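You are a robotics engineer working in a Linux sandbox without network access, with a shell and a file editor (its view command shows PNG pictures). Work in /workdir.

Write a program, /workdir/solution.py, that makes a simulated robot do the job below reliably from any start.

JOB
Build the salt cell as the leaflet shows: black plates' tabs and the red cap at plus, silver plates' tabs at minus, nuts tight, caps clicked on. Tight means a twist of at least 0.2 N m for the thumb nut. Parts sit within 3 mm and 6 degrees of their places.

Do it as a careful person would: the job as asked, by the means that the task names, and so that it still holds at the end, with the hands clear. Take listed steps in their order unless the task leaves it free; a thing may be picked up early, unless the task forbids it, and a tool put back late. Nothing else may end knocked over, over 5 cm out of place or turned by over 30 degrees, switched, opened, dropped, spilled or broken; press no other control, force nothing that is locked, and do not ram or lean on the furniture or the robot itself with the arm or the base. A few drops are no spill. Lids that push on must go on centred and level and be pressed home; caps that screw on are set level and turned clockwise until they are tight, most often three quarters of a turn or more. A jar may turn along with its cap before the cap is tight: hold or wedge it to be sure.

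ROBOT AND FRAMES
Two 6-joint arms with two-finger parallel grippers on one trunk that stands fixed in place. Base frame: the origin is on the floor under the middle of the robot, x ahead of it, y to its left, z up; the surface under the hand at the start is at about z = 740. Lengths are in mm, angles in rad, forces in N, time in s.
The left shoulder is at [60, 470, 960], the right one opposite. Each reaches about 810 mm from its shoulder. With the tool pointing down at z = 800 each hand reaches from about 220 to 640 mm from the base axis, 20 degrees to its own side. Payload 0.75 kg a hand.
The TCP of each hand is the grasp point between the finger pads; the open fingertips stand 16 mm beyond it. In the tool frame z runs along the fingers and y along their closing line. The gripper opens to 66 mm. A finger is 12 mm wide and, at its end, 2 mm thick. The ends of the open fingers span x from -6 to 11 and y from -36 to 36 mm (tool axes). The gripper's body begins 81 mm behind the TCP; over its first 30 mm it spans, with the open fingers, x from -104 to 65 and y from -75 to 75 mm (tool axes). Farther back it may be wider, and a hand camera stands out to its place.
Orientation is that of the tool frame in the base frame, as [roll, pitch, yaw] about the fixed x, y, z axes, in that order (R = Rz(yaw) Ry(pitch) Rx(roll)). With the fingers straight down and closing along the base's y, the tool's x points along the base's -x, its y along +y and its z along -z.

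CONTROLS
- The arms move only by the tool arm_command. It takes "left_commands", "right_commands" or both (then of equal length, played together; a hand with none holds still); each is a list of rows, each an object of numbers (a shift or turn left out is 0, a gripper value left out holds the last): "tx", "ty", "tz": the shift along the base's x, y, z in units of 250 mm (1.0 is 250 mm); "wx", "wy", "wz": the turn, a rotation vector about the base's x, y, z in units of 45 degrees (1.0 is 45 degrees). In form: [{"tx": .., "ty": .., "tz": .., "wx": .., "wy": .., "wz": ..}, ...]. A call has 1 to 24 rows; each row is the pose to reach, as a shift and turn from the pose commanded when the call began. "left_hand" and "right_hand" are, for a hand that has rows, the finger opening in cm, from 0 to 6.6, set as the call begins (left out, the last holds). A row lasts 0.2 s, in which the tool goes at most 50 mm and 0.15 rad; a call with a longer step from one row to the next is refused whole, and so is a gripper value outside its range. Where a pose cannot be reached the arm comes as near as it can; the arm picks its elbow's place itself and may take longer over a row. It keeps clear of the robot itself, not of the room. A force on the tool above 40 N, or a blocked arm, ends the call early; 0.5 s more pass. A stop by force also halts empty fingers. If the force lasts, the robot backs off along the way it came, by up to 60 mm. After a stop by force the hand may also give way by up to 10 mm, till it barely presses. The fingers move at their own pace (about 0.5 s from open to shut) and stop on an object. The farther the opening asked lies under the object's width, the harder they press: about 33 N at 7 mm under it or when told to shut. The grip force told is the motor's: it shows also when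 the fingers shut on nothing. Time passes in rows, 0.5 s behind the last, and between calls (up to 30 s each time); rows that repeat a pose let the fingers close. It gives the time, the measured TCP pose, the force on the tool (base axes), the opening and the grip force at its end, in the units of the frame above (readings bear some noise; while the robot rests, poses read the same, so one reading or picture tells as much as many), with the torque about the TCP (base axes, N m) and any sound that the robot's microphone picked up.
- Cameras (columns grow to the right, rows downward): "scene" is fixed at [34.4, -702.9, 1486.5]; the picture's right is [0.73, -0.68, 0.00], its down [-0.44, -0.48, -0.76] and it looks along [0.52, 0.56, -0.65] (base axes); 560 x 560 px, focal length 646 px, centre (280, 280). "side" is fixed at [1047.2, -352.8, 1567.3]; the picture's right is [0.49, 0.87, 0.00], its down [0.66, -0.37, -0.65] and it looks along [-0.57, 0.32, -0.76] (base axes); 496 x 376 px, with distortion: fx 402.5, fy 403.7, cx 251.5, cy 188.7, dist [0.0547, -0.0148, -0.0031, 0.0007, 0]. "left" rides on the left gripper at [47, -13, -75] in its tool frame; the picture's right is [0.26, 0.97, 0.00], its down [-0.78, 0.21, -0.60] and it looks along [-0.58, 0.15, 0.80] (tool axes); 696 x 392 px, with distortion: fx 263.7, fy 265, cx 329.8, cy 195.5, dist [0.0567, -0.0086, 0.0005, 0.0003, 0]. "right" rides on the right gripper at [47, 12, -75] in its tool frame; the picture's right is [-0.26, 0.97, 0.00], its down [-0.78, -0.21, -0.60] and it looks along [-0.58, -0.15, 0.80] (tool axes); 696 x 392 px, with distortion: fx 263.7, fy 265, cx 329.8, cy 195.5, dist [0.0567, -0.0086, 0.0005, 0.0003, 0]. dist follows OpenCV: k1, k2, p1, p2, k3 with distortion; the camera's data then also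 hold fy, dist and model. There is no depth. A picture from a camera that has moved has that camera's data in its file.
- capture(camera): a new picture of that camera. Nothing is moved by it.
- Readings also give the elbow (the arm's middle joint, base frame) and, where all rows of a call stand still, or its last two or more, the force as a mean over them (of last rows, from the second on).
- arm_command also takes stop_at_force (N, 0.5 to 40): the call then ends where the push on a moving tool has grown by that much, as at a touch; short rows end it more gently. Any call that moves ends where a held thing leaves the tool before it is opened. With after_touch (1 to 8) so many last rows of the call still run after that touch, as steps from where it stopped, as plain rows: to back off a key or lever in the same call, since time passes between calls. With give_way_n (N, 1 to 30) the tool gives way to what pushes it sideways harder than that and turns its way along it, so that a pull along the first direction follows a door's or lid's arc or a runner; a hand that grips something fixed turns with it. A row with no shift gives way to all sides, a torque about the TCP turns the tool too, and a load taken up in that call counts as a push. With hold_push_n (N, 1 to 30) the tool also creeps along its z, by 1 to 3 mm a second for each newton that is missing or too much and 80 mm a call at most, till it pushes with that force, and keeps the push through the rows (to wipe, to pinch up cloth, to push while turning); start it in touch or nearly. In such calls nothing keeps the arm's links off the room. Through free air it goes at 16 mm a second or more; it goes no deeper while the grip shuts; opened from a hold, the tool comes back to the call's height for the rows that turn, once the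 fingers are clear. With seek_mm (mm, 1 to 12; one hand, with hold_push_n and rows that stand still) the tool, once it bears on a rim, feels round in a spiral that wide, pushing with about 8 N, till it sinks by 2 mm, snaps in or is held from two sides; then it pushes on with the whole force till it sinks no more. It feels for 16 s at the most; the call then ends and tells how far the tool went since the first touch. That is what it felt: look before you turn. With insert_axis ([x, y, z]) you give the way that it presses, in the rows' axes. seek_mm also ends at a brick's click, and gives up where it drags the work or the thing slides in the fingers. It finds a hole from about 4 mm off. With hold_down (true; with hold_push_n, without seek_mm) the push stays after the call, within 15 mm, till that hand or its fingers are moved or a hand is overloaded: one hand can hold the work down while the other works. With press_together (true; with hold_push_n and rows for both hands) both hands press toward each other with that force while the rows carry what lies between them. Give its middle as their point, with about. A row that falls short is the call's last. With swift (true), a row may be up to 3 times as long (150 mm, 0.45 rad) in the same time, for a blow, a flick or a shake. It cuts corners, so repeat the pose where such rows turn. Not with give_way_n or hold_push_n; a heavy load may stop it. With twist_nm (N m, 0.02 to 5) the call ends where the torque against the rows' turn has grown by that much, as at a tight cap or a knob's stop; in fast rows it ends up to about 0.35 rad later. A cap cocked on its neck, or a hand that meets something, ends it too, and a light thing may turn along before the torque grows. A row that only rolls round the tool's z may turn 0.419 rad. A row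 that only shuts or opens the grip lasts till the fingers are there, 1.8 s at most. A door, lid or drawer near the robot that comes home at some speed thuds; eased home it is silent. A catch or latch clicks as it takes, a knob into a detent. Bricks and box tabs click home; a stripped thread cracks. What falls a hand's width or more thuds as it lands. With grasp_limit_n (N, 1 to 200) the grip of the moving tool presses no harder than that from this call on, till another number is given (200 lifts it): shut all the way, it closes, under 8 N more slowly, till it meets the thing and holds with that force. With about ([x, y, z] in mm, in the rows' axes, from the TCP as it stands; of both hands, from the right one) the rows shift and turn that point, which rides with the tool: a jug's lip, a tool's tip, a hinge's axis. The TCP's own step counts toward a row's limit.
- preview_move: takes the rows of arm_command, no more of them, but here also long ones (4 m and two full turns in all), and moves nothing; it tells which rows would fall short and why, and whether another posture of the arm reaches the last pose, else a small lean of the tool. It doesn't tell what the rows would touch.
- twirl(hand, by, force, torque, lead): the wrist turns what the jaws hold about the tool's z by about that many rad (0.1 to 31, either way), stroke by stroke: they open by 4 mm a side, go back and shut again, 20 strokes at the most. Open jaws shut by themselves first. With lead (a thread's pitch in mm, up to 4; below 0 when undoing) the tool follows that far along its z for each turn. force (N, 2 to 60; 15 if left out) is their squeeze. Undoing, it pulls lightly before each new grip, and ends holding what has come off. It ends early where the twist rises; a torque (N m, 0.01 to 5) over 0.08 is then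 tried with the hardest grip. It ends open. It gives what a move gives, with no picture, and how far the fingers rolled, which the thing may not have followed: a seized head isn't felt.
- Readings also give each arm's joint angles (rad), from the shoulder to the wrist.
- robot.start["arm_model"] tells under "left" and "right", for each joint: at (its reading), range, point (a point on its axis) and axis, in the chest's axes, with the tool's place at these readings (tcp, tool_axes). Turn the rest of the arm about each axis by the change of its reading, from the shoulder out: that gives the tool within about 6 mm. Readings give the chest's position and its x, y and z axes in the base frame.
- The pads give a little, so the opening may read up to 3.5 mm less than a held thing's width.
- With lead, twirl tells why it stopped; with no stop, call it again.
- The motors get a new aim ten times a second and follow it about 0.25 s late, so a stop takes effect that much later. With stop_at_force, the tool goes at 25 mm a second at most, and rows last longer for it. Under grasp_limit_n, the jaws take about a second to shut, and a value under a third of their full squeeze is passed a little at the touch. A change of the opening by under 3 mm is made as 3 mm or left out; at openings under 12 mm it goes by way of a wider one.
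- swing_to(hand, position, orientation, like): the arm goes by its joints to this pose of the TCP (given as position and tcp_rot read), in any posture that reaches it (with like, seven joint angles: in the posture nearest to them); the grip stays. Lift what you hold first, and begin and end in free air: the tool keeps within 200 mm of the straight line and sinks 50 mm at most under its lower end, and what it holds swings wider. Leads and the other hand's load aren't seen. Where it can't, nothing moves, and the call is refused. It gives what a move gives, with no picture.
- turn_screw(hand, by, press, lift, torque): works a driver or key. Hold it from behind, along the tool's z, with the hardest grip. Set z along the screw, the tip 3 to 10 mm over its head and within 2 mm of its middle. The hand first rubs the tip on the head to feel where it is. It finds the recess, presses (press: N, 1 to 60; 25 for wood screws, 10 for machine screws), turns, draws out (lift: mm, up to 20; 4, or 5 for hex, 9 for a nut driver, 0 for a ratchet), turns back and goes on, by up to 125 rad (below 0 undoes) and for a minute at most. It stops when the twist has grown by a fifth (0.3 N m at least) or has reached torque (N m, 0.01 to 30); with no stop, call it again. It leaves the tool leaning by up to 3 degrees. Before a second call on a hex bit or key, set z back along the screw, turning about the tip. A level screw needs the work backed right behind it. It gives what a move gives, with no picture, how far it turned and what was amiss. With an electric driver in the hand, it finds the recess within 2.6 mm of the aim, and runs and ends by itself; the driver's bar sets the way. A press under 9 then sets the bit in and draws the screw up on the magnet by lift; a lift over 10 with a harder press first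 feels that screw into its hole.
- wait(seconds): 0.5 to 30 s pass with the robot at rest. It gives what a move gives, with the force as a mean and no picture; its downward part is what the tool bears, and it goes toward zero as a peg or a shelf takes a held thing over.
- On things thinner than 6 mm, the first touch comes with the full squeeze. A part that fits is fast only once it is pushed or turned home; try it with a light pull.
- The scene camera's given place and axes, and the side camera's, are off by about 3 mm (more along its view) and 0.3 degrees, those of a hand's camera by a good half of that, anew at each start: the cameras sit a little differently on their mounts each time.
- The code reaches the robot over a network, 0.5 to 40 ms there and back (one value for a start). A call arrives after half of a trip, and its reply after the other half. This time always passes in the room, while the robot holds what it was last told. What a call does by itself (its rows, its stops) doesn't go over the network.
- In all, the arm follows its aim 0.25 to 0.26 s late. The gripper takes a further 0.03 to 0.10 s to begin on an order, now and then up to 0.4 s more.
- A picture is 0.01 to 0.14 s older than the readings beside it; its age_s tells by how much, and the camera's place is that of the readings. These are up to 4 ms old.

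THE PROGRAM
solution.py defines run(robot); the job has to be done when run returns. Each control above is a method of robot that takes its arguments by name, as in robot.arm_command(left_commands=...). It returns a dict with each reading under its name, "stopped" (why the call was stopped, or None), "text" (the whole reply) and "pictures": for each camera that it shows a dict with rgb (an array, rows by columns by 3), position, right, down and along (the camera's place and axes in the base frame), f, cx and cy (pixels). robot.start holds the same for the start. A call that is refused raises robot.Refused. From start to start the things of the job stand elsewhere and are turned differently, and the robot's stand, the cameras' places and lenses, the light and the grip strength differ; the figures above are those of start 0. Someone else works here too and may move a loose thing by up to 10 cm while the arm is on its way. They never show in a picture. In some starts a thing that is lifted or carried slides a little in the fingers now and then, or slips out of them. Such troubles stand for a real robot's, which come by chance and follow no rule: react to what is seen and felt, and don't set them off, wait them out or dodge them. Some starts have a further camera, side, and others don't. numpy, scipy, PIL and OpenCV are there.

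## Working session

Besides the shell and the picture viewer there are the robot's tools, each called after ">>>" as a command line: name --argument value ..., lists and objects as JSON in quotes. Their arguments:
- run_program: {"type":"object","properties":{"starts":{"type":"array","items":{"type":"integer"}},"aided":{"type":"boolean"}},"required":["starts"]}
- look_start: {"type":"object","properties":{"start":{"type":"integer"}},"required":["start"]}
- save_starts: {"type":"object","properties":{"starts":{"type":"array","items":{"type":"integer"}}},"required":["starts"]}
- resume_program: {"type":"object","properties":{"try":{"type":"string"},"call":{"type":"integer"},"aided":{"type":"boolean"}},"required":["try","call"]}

Start 0 reads:
t: 0.0
left_position: [368.7, 198.5, 1015.7]
left_tcp_rot: [3.131, -0.01, 3.141]
left_contact_force: [-1.1, 0.4, -0.5]
left_ft_torque: [0.0, 0.01, -0.01]
left_gripper_width: 65.9
left_finger_force: 0.0
left_joint angles: [0.723, 0.19, 0.0, 1.473, 0.0, 1.492, 0.721]
left_elbow: [147.0, 394.0, 1243.1]
right_position: [268.4, -109.2, 1069.8]
right_tcp_rot: [-3.131, -0.005, -3.14]
right_contact_force: [-0.2, 0.0, -0.2]
right_ft_torque: [0.06, 0.0, 0.02]
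right_gripper_width: 65.9
right_finger_force: 0.1
right_joint angles: [1.047, 0.208, 0.0, 1.269, 0.0, 1.677, 1.045]
right_elbow: [119.8, -365.9, 1241.0]
chest position: [0.1, -0.1, 960.0]
chest axes: [[1.0, 0.0, 0.0], [0.0, 1.0, 0.0], [0.0, 0.0, 1.0]]
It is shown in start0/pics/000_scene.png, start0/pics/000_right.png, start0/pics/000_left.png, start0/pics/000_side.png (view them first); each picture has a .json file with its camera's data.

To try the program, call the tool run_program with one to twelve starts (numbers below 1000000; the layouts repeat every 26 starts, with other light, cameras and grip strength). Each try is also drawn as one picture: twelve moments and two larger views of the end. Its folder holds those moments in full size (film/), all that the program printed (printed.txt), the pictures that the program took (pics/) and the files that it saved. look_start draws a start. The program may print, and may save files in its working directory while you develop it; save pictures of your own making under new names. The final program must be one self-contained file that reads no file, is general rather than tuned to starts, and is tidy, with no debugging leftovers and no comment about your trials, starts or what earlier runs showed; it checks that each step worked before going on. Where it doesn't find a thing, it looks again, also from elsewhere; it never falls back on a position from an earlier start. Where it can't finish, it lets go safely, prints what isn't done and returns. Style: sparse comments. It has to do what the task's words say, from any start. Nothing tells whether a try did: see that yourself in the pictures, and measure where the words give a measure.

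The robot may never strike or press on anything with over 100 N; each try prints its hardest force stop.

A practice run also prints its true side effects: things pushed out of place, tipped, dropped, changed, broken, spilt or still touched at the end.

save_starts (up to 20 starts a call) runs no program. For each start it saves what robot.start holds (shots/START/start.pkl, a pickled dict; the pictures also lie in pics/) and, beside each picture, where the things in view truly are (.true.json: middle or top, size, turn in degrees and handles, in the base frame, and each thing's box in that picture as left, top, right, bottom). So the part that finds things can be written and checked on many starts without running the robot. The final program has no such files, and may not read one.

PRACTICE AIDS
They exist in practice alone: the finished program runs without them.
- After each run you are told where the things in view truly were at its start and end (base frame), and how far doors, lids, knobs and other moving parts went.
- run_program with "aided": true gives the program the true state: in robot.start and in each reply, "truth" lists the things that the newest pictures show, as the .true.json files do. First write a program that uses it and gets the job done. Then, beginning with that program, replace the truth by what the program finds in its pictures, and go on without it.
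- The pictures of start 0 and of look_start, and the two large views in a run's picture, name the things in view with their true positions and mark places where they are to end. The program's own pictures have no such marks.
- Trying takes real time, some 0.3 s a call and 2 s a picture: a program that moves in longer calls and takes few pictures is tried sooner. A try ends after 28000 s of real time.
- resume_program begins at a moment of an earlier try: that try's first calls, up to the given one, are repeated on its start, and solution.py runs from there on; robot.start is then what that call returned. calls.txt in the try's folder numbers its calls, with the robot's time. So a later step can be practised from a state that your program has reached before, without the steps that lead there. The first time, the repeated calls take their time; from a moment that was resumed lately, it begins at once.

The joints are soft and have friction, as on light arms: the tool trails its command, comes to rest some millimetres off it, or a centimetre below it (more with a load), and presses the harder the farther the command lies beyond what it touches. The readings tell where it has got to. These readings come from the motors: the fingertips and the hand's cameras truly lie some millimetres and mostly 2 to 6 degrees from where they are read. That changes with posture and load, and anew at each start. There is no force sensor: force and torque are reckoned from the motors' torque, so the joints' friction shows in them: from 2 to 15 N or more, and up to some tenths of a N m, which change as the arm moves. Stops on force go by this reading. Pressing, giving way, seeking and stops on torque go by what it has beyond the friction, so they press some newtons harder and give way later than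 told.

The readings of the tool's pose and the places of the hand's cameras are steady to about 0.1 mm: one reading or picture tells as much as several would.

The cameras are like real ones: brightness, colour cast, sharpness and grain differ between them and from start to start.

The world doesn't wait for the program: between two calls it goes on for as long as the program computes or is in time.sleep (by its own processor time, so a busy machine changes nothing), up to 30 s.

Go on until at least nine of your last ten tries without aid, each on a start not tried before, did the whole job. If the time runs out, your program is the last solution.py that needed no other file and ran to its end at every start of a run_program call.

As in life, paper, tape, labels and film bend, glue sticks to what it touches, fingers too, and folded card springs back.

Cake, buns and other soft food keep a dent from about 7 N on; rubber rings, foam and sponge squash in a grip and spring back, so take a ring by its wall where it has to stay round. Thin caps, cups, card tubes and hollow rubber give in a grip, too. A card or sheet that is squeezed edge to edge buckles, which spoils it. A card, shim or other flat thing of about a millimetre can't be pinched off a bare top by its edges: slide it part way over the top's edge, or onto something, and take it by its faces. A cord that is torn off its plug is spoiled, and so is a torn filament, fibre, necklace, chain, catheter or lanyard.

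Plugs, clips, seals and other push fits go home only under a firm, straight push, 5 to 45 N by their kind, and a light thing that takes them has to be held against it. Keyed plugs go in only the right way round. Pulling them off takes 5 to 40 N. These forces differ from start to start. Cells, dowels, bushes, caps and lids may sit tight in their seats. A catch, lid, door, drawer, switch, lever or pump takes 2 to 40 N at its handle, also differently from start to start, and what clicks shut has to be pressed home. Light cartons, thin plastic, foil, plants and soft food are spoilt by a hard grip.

```bash
cd /workdir; ls -laR . | head -50; cat start0/pics/*.json; nproc; free -g; python3 -V
```

```text
.:
total 16
drwxr-xr-x  4 agent agent 4096 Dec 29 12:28 .
drwxr-xr-x 22 root  root  4096 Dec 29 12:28 ..
drwxr-xr-x  2 agent agent 4096 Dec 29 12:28 pics
drwxr-xr-x  3 agent agent 4096 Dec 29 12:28 start0

./pics:
total 8
drwxr-xr-x 2 agent agent 4096 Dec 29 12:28 .
drwxr-xr-x 4 agent agent 4096 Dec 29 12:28 ..

./start0:
total 12
drwxr-xr-x 3 agent agent 4096 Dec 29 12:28 .
drwxr-xr-x 4 agent agent 4096 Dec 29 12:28 ..
drwxr-xr-x 2 agent agent 4096 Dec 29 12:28 pics

./start0/pics:
total 1536
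drwxr-xr-x 2 agent agent   4096 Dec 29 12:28 .
drwxr-xr-x 3 agent agent   4096 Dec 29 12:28 ..
-rw-r--r-- 1 agent agent    274 Jan  1  1970 000_left.json
-rw-r--r-- 1 agent agent 330682 Jan  1  1970 000_left.png
-rw-r--r-- 1 agent agent    273 Jan  1  1970 000_right.json
-rw-r--r-- 1 agent agent 326570 Jan  1  1970 000_right.png
-rw-r--r-- 1 agent agent    191 Jan  1  1970 000_scene.json
-rw-r--r-- 1 agent agent 548939 Jan  1  1970 000_scene.png
-rw-r--r-- 1 agent agent    274 Jan  1  1970 000_side.json
-rw-r--r-- 1 agent agent 333176 Jan  1  1970 000_side.png
{"position": [322.1, 184.7, 1092.5], "right": [-0.2558, 0.9667, 0.0107], "down": [0.7812, 0.2002, 0.5913], "along": [0.5695, 0.1597, -0.8063], "f": 263.7, "cx": 329.8, "cy": 195.5, "fy": 265.0, "dist": [0.0567, -0.0086, 0.0005, 0.0003, 0], "model": "radial", "age_s": 0.043}{"position": [222.3, -95.4, 1145.0], "right": [0.2537, 0.9673, -0.012], "down": [0.7786, -0.1967, 0.596], "along": [0.5741, -0.1605, -0.8029], "f": 263.7, "cx": 329.8, "cy": 195.5, "fy": 265.0, "dist": [0.0567, -0.0086, 0.0005, 0.0003, 0], "model": "radial", "age_s": 0.03}{"position": [34.4, -702.9, 1486.5], "right": [0.7322, -0.681, 0.0], "down": [-0.4427, -0.476, -0.7599], "along": [0.5176, 0.5565, -0.65], "f": 645.6, "cx": 280.0, "cy": 280.0, "age_s": 0.03}{"position": [1047.2, -352.8, 1567.3], "right": [0.4906, 0.8714, 0.0], "down": [0.6626, -0.373, -0.6494], "along": [-0.5659, 0.3186, -0.7604], "f": 402.5, "cx": 251.5, "cy": 188.7, "fy": 403.7, "dist": [0.0547, -0.0148, -0.0031, 0.0007, 0], "model": "radial", "age_s": 0.02}2
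               total        used        free      shared  buff/cache   available
Mem:               3           0           3           0           0           3
Swap:              0           0           0
Python 3.13.15
```

View /workdir/start0/pics/000_scene.png

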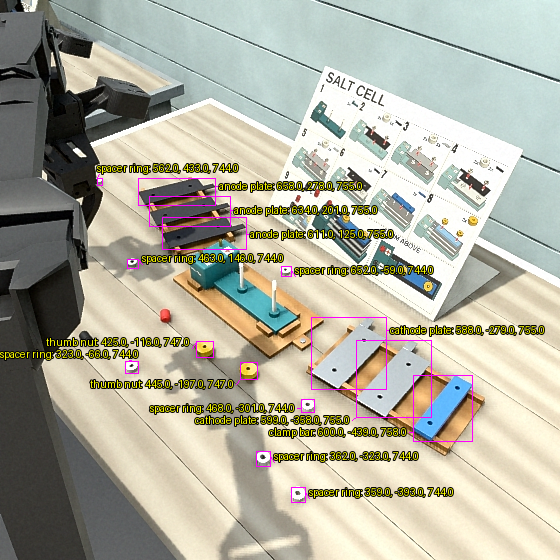

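View /workdir/start0/pics/000_right.png

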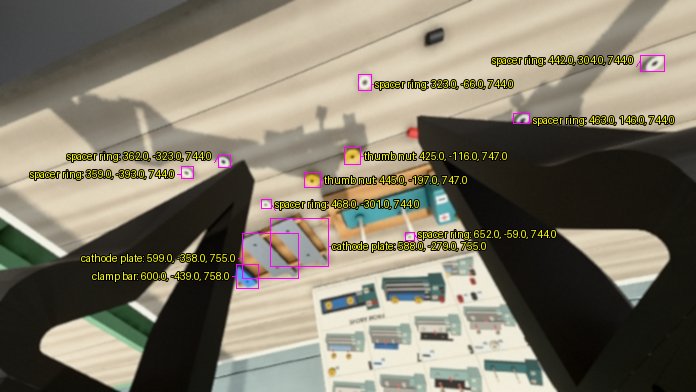

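View /workdir/start0/pics/000_left.png

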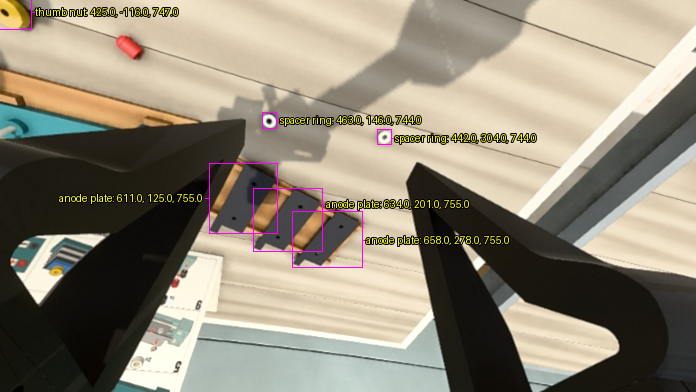

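View /workdir/start0/pics/000_side.png

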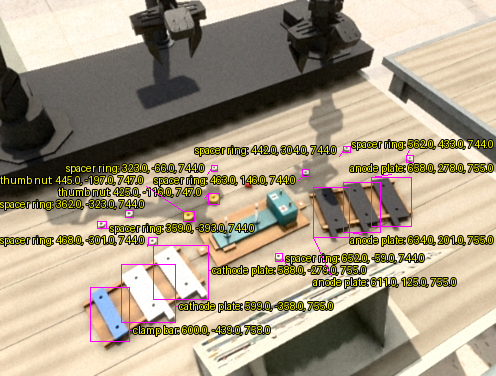

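>>> save_starts --starts '[0,1,2,3,4,5,6,7,8,9,10,11,12]'

```text
shots/0: start.pkl, pics/000_scene.true.json, pics/000_right.true.json, pics/000_left.true.json, pics/000_side.true.json
shots/1: start.pkl, pics/000_scene.true.json, pics/000_right.true.json, pics/000_left.true.json, pics/000_side.true.json
shots/2: start.pkl, pics/000_scene.true.json, pics/000_right.true.json, pics/000_left.true.json, pics/000_side.true.json
shots/3: start.pkl, pics/000_scene.true.json, pics/000_right.true.json, pics/000_left.true.json, pics/000_side.true.json
shots/4: start.pkl, pics/000_scene.true.json, pics/000_right.true.json, pics/000_left.true.json, pics/000_side.true.json
shots/5: start.pkl, pics/000_scene.true.json, pics/000_right.true.json, pics/000_left.true.json, pics/000_side.true.json
shots/6: start.pkl, pics/000_scene.true.json, pics/000_right.true.json, pics/000_left.true.json, pics/000_side.true.json
shots/7: start.pkl, pics/000_scene.true.json, pics/000_right.true.json, pics/000_left.true.json, pics/000_side.true.json
shots/8: start.pkl, pics/000_scene.true.json, pics/000_right.true.json, pics/000_left.true.json, pics/000_side.true.json
shots/9: start.pkl, pics/000_scene.true.json, pics/000_right.true.json, pics/000_left.true.json, pics/000_side.true.json
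shots/10: start.pkl, pics/000_scene.true.json, pics/000_right.true.json, pics/000_left.true.json, pics/000_side.true.json
shots/11: start.pkl, pics/000_scene.true.json, pics/000_right.true.json, pics/000_left.true.json, pics/000_side.true.json
shots/12: start.pkl, pics/000_scene.true.json, pics/000_right.true.json, pics/000_left.true.json, pics/000_side.true.json
```

>>> look_start --start 1

```text
t: 0.0
left_position: [359.5, 214.0, 1056.6]
left_tcp_rot: [3.134, -0.009, 3.141]
left_contact_force: [0.7, -0.4, 0.7]
left_ft_torque: [-0.01, 0.02, 0.03]
left_gripper_width: 65.9
left_finger_force: 0.0
left_joint angles: [0.707, 0.124, 0.0, 1.426, 0.002, 1.602, 0.707]
left_elbow: [133.1, 406.9, 1249.9]
right_position: [334.1, -117.7, 1021.1]
right_tcp_rot: [-3.129, -0.009, -3.142]
right_contact_force: [0.2, 0.2, -0.1]
right_ft_torque: [0.03, -0.05, 0.01]
right_gripper_width: 65.9
right_finger_force: 0.1
right_joint angles: [0.911, 0.316, 0.0, 1.274, 0.0, 1.567, 0.909]
right_elbow: [151.9, -352.0, 1227.0]
chest position: [-0.1, -0.3, 960.1]
chest axes: [[1.0, -0.0004, 0.0], [0.0004, 1.0, 0.0], [0.0, 0.0, 1.0]]
pictures: runs/002_start1/pics/000_scene.png, runs/002_start1/pics/000_right.png, runs/002_start1/pics/000_left.png, runs/002_start1/pics/000_side.png
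```

```bash
cd /workdir; ls shots/0 shots/0/pics; cat shots/0/pics/000_scene.true.json; echo; python3 -c "
import pickle
d=pickle.load(open('shots/0/start.pkl','rb'))
for k,v in d.items():
    if k=='pictures':
        for c,p in v.items(): print(c,{a:(b if a!='rgb' else b.shape) for a,b in p.items()})
    else: print(k,repr(v))
"; pip list 2>/dev/null
```

```text
shots/0:
pics
start.pkl

shots/0/pics:
000_left.json
000_left.png
000_left.true.json
000_right.json
000_right.png
000_right.true.json
000_scene.json
000_scene.png
000_scene.true.json
000_side.json
000_side.png
000_side.true.json
{"time_s": 0.0, "things": [{"name": "anode plate", "centre": [658.0, 278.0, 755.0], "size": [152.0, 50.0, 2.0], "yaw": 163.0, "tilt": 0, "foot_top_z": [754.0, 756.0], "box": [138, 178, 215, 205]}, {"name": "spacer ring", "centre": [442.0, 304.0, 744.0], "size": [17.0, 17.0, 8.0], "yaw": -94.0, "tilt": 0, "foot_top_z": [740.0, 748.0]}, {"name": "spacer ring", "centre": [468.0, -301.0, 744.0], "size": [17.0, 17.0, 8.0], "yaw": 27.0, "tilt": 0, "foot_top_z": [740.0, 748.0], "box": [301, 399, 314, 412]}, {"name": "cathode plate", "centre": [588.0, -279.0, 755.0], "size": [152.0, 50.0, 2.0], "yaw": -172.0, "tilt": 0, "foot_top_z": [754.0, 756.0], "box": [311, 317, 386, 389]}, {"name": "spacer ring", "centre": [323.0, -66.0, 744.0], "size": [17.0, 17.0, 8.0], "yaw": 165.0, "tilt": 0, "foot_top_z": [740.0, 748.0], "box": [125, 361, 138, 373]}, {"name": "spacer ring", "centre": [652.0, -59.0, 744.0], "size": [17.0, 17.0, 8.0], "yaw": 40.0, "tilt": 0, "foot_top_z": [740.0, 748.0], "box": [281, 266, 291, 276]}, {"name": "anode plate", "centre": [634.0, 201.0, 755.0], "size": [152.0, 50.0, 2.0], "yaw": 163.0, "tilt": 0, "foot_top_z": [754.0, 756.0], "box": [149, 196, 230, 226]}, {"name": "spacer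 ring", "centre": [562.0, 433.0, 744.0], "size": [17.0, 17.0, 8.0], "yaw": 125.0, "tilt": 0, "foot_top_z": [740.0, 748.0], "box": [97, 178, 102, 185]}, {"name": "spacer ring", "centre": [362.0, -323.0, 744.0], "size": [17.0, 17.0, 8.0], "yaw": 5.0, "tilt": 0, "foot_top_z": [740.0, 748.0], "box": [256, 451, 270, 466]}, {"name": "cathode plate", "centre": [599.0, -358.0, 755.0], "size": [152.0, 50.0, 2.0], "yaw": -172.0, "tilt": 0, "foot_top_z": [754.0, 756.0], "box": [356, 340, 431, 417]}, {"name": "spacer ring", "centre": [463.0, 146.0, 744.0], "size": [17.0, 17.0, 8.0], "yaw": -97.0, "tilt": 0, "foot_top_z": [740.0, 748.0], "box": [127, 259, 138, 268]}, {"name": "spacer ring", "centre": [359.0, -393.0, 744.0], "size": [17.0, 17.0, 8.0], "yaw": 49.0, "tilt": 0, "foot_top_z": [740.0, 748.0], "box": [291, 487, 305, 502]}, {"name": "anode plate", "centre": [611.0, 125.0, 755.0], "size": [152.0, 50.0, 2.0], "yaw": 163.0, "tilt": 0, "foot_top_z": [754.0, 756.0], "box": [162, 217, 246, 249]}, {"name": "clamp bar", "centre": [600.0, -439.0, 758.0], "size": [120.0, 28.0, 8.0], "yaw": 8.0, "tilt": 0, "foot_top_z": [754.0, 762.0], "box": [413, 375, 472, 441]}, {"name": "thumb nut", "centre": [425.0, -116.0, 747.0], "size": [24.0, 24.0, 15.0], "yaw": -53.0, "tilt": 0, "foot_top_z": [740.0, 755.0], "box": [196, 341, 213, 357]}, {"name": "thumb nut", "centre": [445.0, -197.0, 747.0], "size": [24.0, 24.0, 15.0], "yaw": 143.0, "tilt": 0, "foot_top_z": [740.0, 755.0], "box": [240, 362, 257, 379]}]}
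stopped None
text 't: 0.0\nleft_position: [368.7, 198.5, 1015.7]\nleft_tcp_rot: [3.131, -0.01, 3.141]\nleft_contact_force: [-1.1, 0.4, -0.5]\nleft_ft_torque: [0.0, 0.01, -0.01]\nleft_gripper_width: 65.9\nleft_finger_force: 0.0\nleft_joint angles: [0.723, 0.19, 0.0, 1.473, 0.0, 1.492, 0.721]\nleft_elbow: [147.0, 394.0, 1243.1]\nright_position: [268.4, -109.2, 1069.8]\nright_tcp_rot: [-3.131, -0.005, -3.14]\nright_contact_force: [-0.2, 0.0, -0.2]\nright_ft_torque: [0.06, 0.0, 0.02]\nright_gripper_width: 65.9\nright_finger_force: 0.1\nright_joint angles: [1.047, 0.208, 0.0, 1.269, 0.0, 1.677, 1.045]\nright_elbow: [119.8, -365.9, 1241.0]\nchest position: [0.1, -0.1, 960.0]\nchest axes: [[1.0, 0.0, 0.0], [0.0, 1.0, 0.0], [0.0, 0.0, 1.0]]'
t 0.0
left_position [368.7, 198.5, 1015.7]
left_tcp_rot [3.131, -0.01, 3.141]
left_contact_force [-1.1, 0.4, -0.5]
left_ft_torque [0.0, 0.01, -0.01]
left_gripper_width 65.9
left_finger_force 0.0
left_joint angles [0.723, 0.19, 0.0, 1.473, 0.0, 1.492, 0.721]
left_elbow [147.0, 394.0, 1243.1]
right_position [268.4, -109.2, 1069.8]
right_tcp_rot [-3.131, -0.005, -3.14]
right_contact_force [-0.2, 0.0, -0.2]
right_ft_torque [0.06, 0.0, 0.02]
right_gripper_width 65.9
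right_finger_force 0.1
right_joint angles [1.047, 0.208, 0.0, 1.269, 0.0, 1.677, 1.045]
right_elbow [119.8, -365.9, 1241.0]
chest position [0.1, -0.1, 960.0]
chest axes [[1.0, 0.0, 0.0], [0.0, 1.0, 0.0], [0.0, 0.0, 1.0]]
scene {'position': array([  34.4, -702.9, 1486.5]), 'right': array([ 0.7322, -0.681 ,  0.    ]), 'down': array([-0.4427, -0.476 , -0.7599]), 'along': array([ 0.5176,  0.5565, -0.65  ]), 'f': 645.6, 'cx': 280.0, 'cy': 280.0, 'age_s': 0.03, 'rgb': (560, 560, 3)}
right {'position': array([ 222.3,  -95.4, 1145. ]), 'right': array([ 0.2537,  0.9673, -0.012 ]), 'down': array([ 0.7786, -0.1967,  0.596 ]), 'along': array([ 0.5741, -0.1605, -0.8029]), 'f': 263.7, 'cx': 329.8, 'cy': 195.5, 'fy': 265.0, 'dist': array([ 0.0567, -0.0086,  0.0005,  0.0003,  0.    ]), 'model': 'radial', 'age_s': 0.03, 'rgb': (392, 696, 3)}
left {'position': array([ 322.1,  184.7, 1092.5]), 'right': array([-0.2558,  0.9667,  0.0107]), 'down': array([0.7812, 0.2002, 0.5913]), 'along': array([ 0.5695,  0.1597, -0.8063]), 'f': 263.7, 'cx': 329.8, 'cy': 195.5, 'fy': 265.0, 'dist': array([ 0.0567, -0.0086,  0.0005,  0.0003,  0.    ]), 'model': 'radial', 'age_s': 0.043, 'rgb': (392, 696, 3)}
side {'position': array([1047.2, -352.8, 1567.3]), 'right': array([0.4906, 0.8714, 0.    ]), 'down': array([ 0.6626, -0.373 , -0.6494]), 'along': array([-0.5659,  0.3186, -0.7604]), 'f': 402.5, 'cx': 251.5, 'cy': 188.7, 'fy': 403.7, 'dist': array([ 0.0547, -0.0148, -0.0031,  0.0007,  0.    ]), 'model': 'radial', 'age_s': 0.02, 'rgb': (376, 496, 3)}
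arm_model {'left': {'at': [0.72204, 0.19076, 0.0, 1.47288, -0.0007, 1.49243, 0.72065], 'range': [[-3.05433, 3.05433], [-1.81514, 1.22173], [0.0, 0.0], [0.03491, 3.10669], [-3.05433, 3.05433], [-1.8326, 2.19911], [-3.05433, 3.05433]], 'point': [[60.0, 470.0, -48.0], [60.0, 470.0, 0.0], [60.0, 470.0, 0.0], [146.5, 393.8, 283.3], [296.0, 262.1, 264.7], [370.7, 196.3, 255.5], [369.6, 197.4, 150.7]], 'axis': [[0.0, 0.0, -1.0], [0.661, 0.7504, 0.0], [0.0, 0.0, 0.0], [0.661, 0.7504, 0.0], [-0.7472, 0.6581, 0.0927], [0.661, 0.7504, 0.0007], [0.0105, -0.0102, 0.9999]], 'slides': [False, False, False, False, False, False, False], 'tcp': [368.7, 198.4, 55.7], 'tool_axes': [[-1.0, 0.0007, 0.0097], [0.0008, 0.9999, 0.0102], [-0.0097, 0.0102, -0.9999]]}, 'right': {'at': [1.04737, 0.20769, 0.0, 1.26833, -0.00052, 1.67674, 1.04475], 'range': [[-3.05433, 3.05433], [-1.81514, 1.22173], [0.0, 0.0], [0.03491, 3.10669], [-3.05433, 3.05433], [-1.8326, 2.19911], [-3.05433, 3.05433]], 'point': [[60.0, -470.0, -48.1], [60.0, -470.0, 0.0], [60.0, -470.0, 0.0], [120.1, -365.9, 281.3], [219.6, -193.5, 300.2], [269.3, -107.3, 309.7], [268.8, -108.3, 204.9]], 'axis': [[0.0, 0.0, 1.0], [-0.8661, 0.4999, 0.0], [0.0, 0.0, 0.0], [-0.8661, 0.4999, 0.0], [0.4976, 0.8622, 0.0947], [-0.8661, 0.4999, -0.0005], [-0.0052, -0.0098, -0.9999]], 'slides': [False, False, False, False, False, False, False], 'tcp': [268.4, -109.3, 109.9], 'tool_axes': [[-1.0, -0.0017, 0.0044], [-0.0018, 1.0, -0.0098], [-0.0044, -0.0098, -0.9999]]}}
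```

View /workdir/runs/002_start1/pics/000_scene.png

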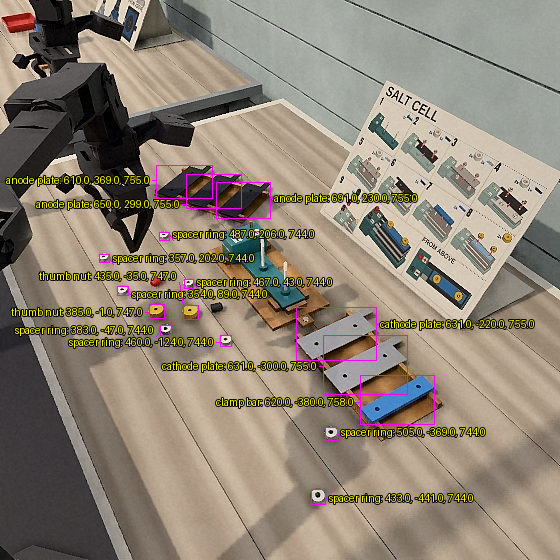

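>>> save_starts --starts '[13,14,15,16,17,18,19,20,21,22,23,24,25]'

```text
shots/13: start.pkl, pics/000_scene.true.json, pics/000_right.true.json, pics/000_left.true.json, pics/000_side.true.json
shots/14: start.pkl, pics/000_scene.true.json, pics/000_right.true.json, pics/000_left.true.json, pics/000_side.true.json
shots/15: start.pkl, pics/000_scene.true.json, pics/000_right.true.json, pics/000_left.true.json, pics/000_side.true.json
shots/16: start.pkl, pics/000_scene.true.json, pics/000_right.true.json, pics/000_left.true.json, pics/000_side.true.json
shots/17: start.pkl, pics/000_scene.true.json, pics/000_right.true.json, pics/000_left.true.json, pics/000_side.true.json
shots/18: start.pkl, pics/000_scene.true.json, pics/000_right.true.json, pics/000_left.true.json, pics/000_side.true.json
shots/19: start.pkl, pics/000_scene.true.json, pics/000_right.true.json, pics/000_left.true.json, pics/000_side.true.json
shots/20: start.pkl, pics/000_scene.true.json, pics/000_right.true.json, pics/000_left.true.json, pics/000_side.true.json
shots/21: start.pkl, pics/000_scene.true.json, pics/000_right.true.json, pics/000_left.true.json, pics/000_side.true.json
shots/22: start.pkl, pics/000_scene.true.json, pics/000_right.true.json, pics/000_left.true.json, pics/000_side.true.json
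shots/23: start.pkl, pics/000_scene.true.json, pics/000_right.true.json, pics/000_left.true.json, pics/000_side.true.json
shots/24: start.pkl, pics/000_scene.true.json, pics/000_right.true.json, pics/000_left.true.json, pics/000_side.true.json
shots/25: start.pkl, pics/000_scene.true.json, pics/000_right.true.json, pics/000_left.true.json, pics/000_side.true.json
```

```bash
cd /workdir; mkdir -p v dev; cat > dev/tile.py <<'E'
import pickle,numpy as np,cv2
from PIL import Image
S=[pickle.load(open(f'shots/{i}/start.pkl','rb')) for i in range(26)]
for k in range(3):
    ims=[]
    for i in range(k*9,k*9+9):
        im=S[i]['pictures']['scene']['rgb'].copy() if i<26 else np.zeros((560,560,3),np.uint8)
        im=cv2.resize(im,(560,560))
        cv2.putText(im,str(i),(5,550),0,1,(255,0,0),2)
        ims.append(im)
    Image.fromarray(np.vstack([np.hstack(ims[j*3:j*3+3]) for j in range(3)])).save(f'v/scenes{k}.png')
for i,s in enumerate(S):
    p=s['pictures']
    print(i,list(p),p['scene']['position'],p['scene']['along'],p['scene']['f'],p['scene']['rgb'].shape,p['left']['f'],p['left']['rgb'].shape,s['chest position'],s['left_position'],s['right_position'])
im=S[0]['pictures']['scene']['rgb']
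Image.fromarray(cv2.resize(im[55:330,265:535],None,fx=5,fy=5,interpolation=cv2.INTER_CUBIC)).save('v/leaf0.png')
E
python3 dev/tile.py
```

```text
0 ['scene', 'right', 'left', 'side'] [  34.4 -702.9 1486.5] [ 0.5176  0.5565 -0.65  ] 645.6 (560, 560, 3) 263.7 (392, 696, 3) [0.1, -0.1, 960.0] [368.7, 198.5, 1015.7] [268.4, -109.2, 1069.8]
1 ['scene', 'right', 'left', 'side'] [ 178.4 -763.4 1487.5] [ 0.3864  0.644  -0.6602] 594.6 (560, 560, 3) 263.7 (392, 696, 3) [-0.1, -0.3, 960.1] [359.5, 214.0, 1056.6] [334.1, -117.7, 1021.1]
2 ['scene', 'right', 'left', 'side'] [  153.3 -1130.   1684. ] [ 0.2488  0.7395 -0.6255] 769.3 (560, 560, 3) 263.7 (392, 696, 3) [0.1, 0.1, 960.1] [374.7, 185.6, 1007.3] [276.8, -86.1, 1090.1]
3 ['scene', 'right', 'left', 'side'] [ 311.   753.9 1210. ] [ 0.1382 -0.8968 -0.4203] 663.9 (560, 560, 3) 263.7 (392, 696, 3) [0.1, 0.0, 960.1] [273.8, 96.6, 1074.7] [339.7, -98.6, 1040.7]
4 ['scene', 'right', 'left', 'side'] [  69.2 -852.9 1470.8] [ 0.4177  0.6712 -0.6124] 654.4 (560, 560, 3) 263.7 (392, 696, 3) [-0.0, -0.1, 960.0] [388.9, 153.4, 971.7] [325.1, -140.4, 1011.9]
5 ['scene', 'right', 'left', 'side'] [ 230.7 -900.4 1203.6] [ 0.2411  0.883  -0.4027] 550.1 (560, 560, 3) 263.7 (392, 696, 3) [0.0, -0.0, 960.0] [404.0, 222.6, 1001.3] [278.8, -78.7, 1049.2]
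6 ['scene', 'right', 'left', 'side'] [  55.  -887.7 1253.8] [ 0.4843  0.7814 -0.3936] 750.8 (560, 560, 3) 263.7 (392, 696, 3) [0.0, -0.1, 960.1] [381.5, 306.8, 1033.7] [285.4, -50.7, 1048.5]
7 ['scene', 'right', 'left', 'side'] [  96.9 -968.7 1882.9] [ 0.3071  0.5854 -0.7503] 769.3 (560, 560, 3) 263.7 (392, 696, 3) [-0.0, 0.1, 960.1] [268.2, 110.6, 1069.1] [339.6, -98.5, 971.0]
8 ['scene', 'right', 'left', 'side'] [  579.3 -1156.8  1616.6] [-0.1212  0.7948 -0.5947] 769.3 (560, 560, 3) 263.7 (392, 696, 3) [0.3, -0.0, 959.9] [354.8, 221.2, 1004.8] [387.7, -156.4, 971.1]
9 ['scene', 'right', 'left', 'side'] [ 306.2 -926.2 1529.6] [ 0.178   0.7263 -0.6639] 582.8 (560, 560, 3) 263.7 (392, 696, 3) [0.0, 0.1, 960.1] [359.5, 214.6, 1028.5] [274.9, -93.3, 1058.3]
10 ['scene', 'right', 'left', 'side'] [  35.3  809.2 1167.7] [ 0.5096 -0.7823 -0.3583] 563.0 (560, 560, 3) 263.7 (392, 696, 3) [0.0, -0.2, 960.1] [385.8, 231.5, 1023.5] [283.2, -61.2, 1047.7]
11 ['scene', 'right', 'left', 'side'] [  200.9 -1054.4  1244.5] [ 0.253   0.8702 -0.4228] 703.0 (560, 560, 3) 263.7 (392, 696, 3) [-0.0, -0.1, 960.0] [331.7, 124.1, 1015.0] [323.3, -144.0, 1040.9]
12 ['scene', 'right', 'left', 'side'] [ 114.9  801.3 1212.1] [ 0.3942 -0.833  -0.3882] 550.5 (560, 560, 3) 263.7 (392, 696, 3) [0.1, 0.1, 960.0] [352.0, 226.3, 1071.5] [349.4, -56.1, 970.8]
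13 ['scene', 'right', 'left', 'side'] [  33.   832.  1129.8] [ 0.5286 -0.7851 -0.3228] 652.7 (560, 560, 3) 263.7 (392, 696, 3) [0.1, -0.2, 960.2] [380.4, 235.4, 994.3] [344.0, -83.8, 1043.7]
14 ['scene', 'right', 'left', 'side'] [  106.8 -1042.7  1746.9] [ 0.3141  0.6691 -0.6735] 769.3 (560, 560, 3) 263.7 (392, 696, 3) [-0.1, -0.0, 960.0] [274.4, 94.6, 1065.9] [359.7, -213.2, 1052.7]
15 ['scene', 'right', 'left', 'side'] [ 180.2 -892.8 1410.5] [ 0.2432  0.7864 -0.5678] 649.7 (560, 560, 3) 263.7 (392, 696, 3) [0.1, 0.1, 959.8] [364.9, 204.7, 993.2] [399.9, -121.4, 970.7]
16 ['scene', 'right', 'left', 'side'] [  28.4  789.6 1234.4] [ 0.5074 -0.7617 -0.4028] 633.4 (560, 560, 3) 263.7 (392, 696, 3) [-0.1, -0.1, 959.9] [342.4, 241.1, 1094.6] [277.1, -87.1, 1081.0]
17 ['scene', 'right', 'left', 'side'] [  189.2 -1125.3  1553. ] [ 0.2487  0.7948 -0.5536] 769.3 (560, 560, 3) 263.7 (392, 696, 3) [-0.1, -0.2, 960.0] [318.4, 156.2, 1069.4] [335.8, -110.6, 1047.6]
18 ['scene', 'right', 'left', 'side'] [  197.8 -1036.5  1081. ] [ 0.2896  0.9249 -0.2463] 641.7 (560, 560, 3) 263.7 (392, 696, 3) [-0.2, -0.1, 960.0] [372.5, 190.5, 1012.9] [332.6, -120.6, 995.8]
19 ['scene', 'right', 'left', 'side'] [ 220.3 -746.6 1457.9] [ 0.3047  0.7167 -0.6273] 615.1 (560, 560, 3) 263.7 (392, 696, 3) [-0.1, 0.0, 960.0] [390.1, 265.4, 1024.0] [346.1, -72.6, 1009.1]
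20 ['scene', 'right', 'left', 'side'] [  280.5 -1215.7  1101.5] [ 0.2102  0.9436 -0.2559] 717.8 (560, 560, 3) 263.7 (392, 696, 3) [-0.2, 0.0, 960.0] [343.6, 84.1, 1028.2] [306.2, -178.3, 1082.7]
21 ['scene', 'right', 'left', 'side'] [  82.4 -838.  1466.7] [ 0.4439  0.666  -0.5996] 598.0 (560, 560, 3) 263.7 (392, 696, 3) [0.0, -0.0, 959.8] [268.6, 110.5, 1072.3] [338.1, -103.6, 1003.6]
22 ['scene', 'right', 'left', 'side'] [ 104.9 -797.1 1574.8] [ 0.3928  0.5875 -0.7074] 609.8 (560, 560, 3) 263.7 (392, 696, 3) [0.0, -0.1, 960.0] [331.1, 126.4, 1002.3] [329.6, -128.4, 1021.7]
23 ['scene', 'right', 'left', 'side'] [  84.1 -828.7 1404.5] [ 0.4342  0.7034 -0.5628] 729.8 (560, 560, 3) 263.7 (392, 696, 3) [-0.0, -0.1, 960.1] [377.1, 181.0, 995.6] [272.2, -100.6, 1058.5]
24 ['scene', 'right', 'left', 'side'] [ 233.1 -917.5 1458. ] [ 0.2701  0.7348 -0.6222] 612.3 (560, 560, 3) 263.7 (392, 696, 3) [-0.1, 0.1, 960.0] [322.9, 145.9, 1054.2] [336.4, -110.3, 1003.4]
25 ['scene', 'right', 'left', 'side'] [ 272.3 -975.1 1232.2] [ 0.2412  0.8842 -0.4   ] 697.2 (560, 560, 3) 263.7 (392, 696, 3) [-0.1, -0.1, 960.1] [441.9, 352.3, 1018.4] [275.6, -89.2, 1061.0]
```

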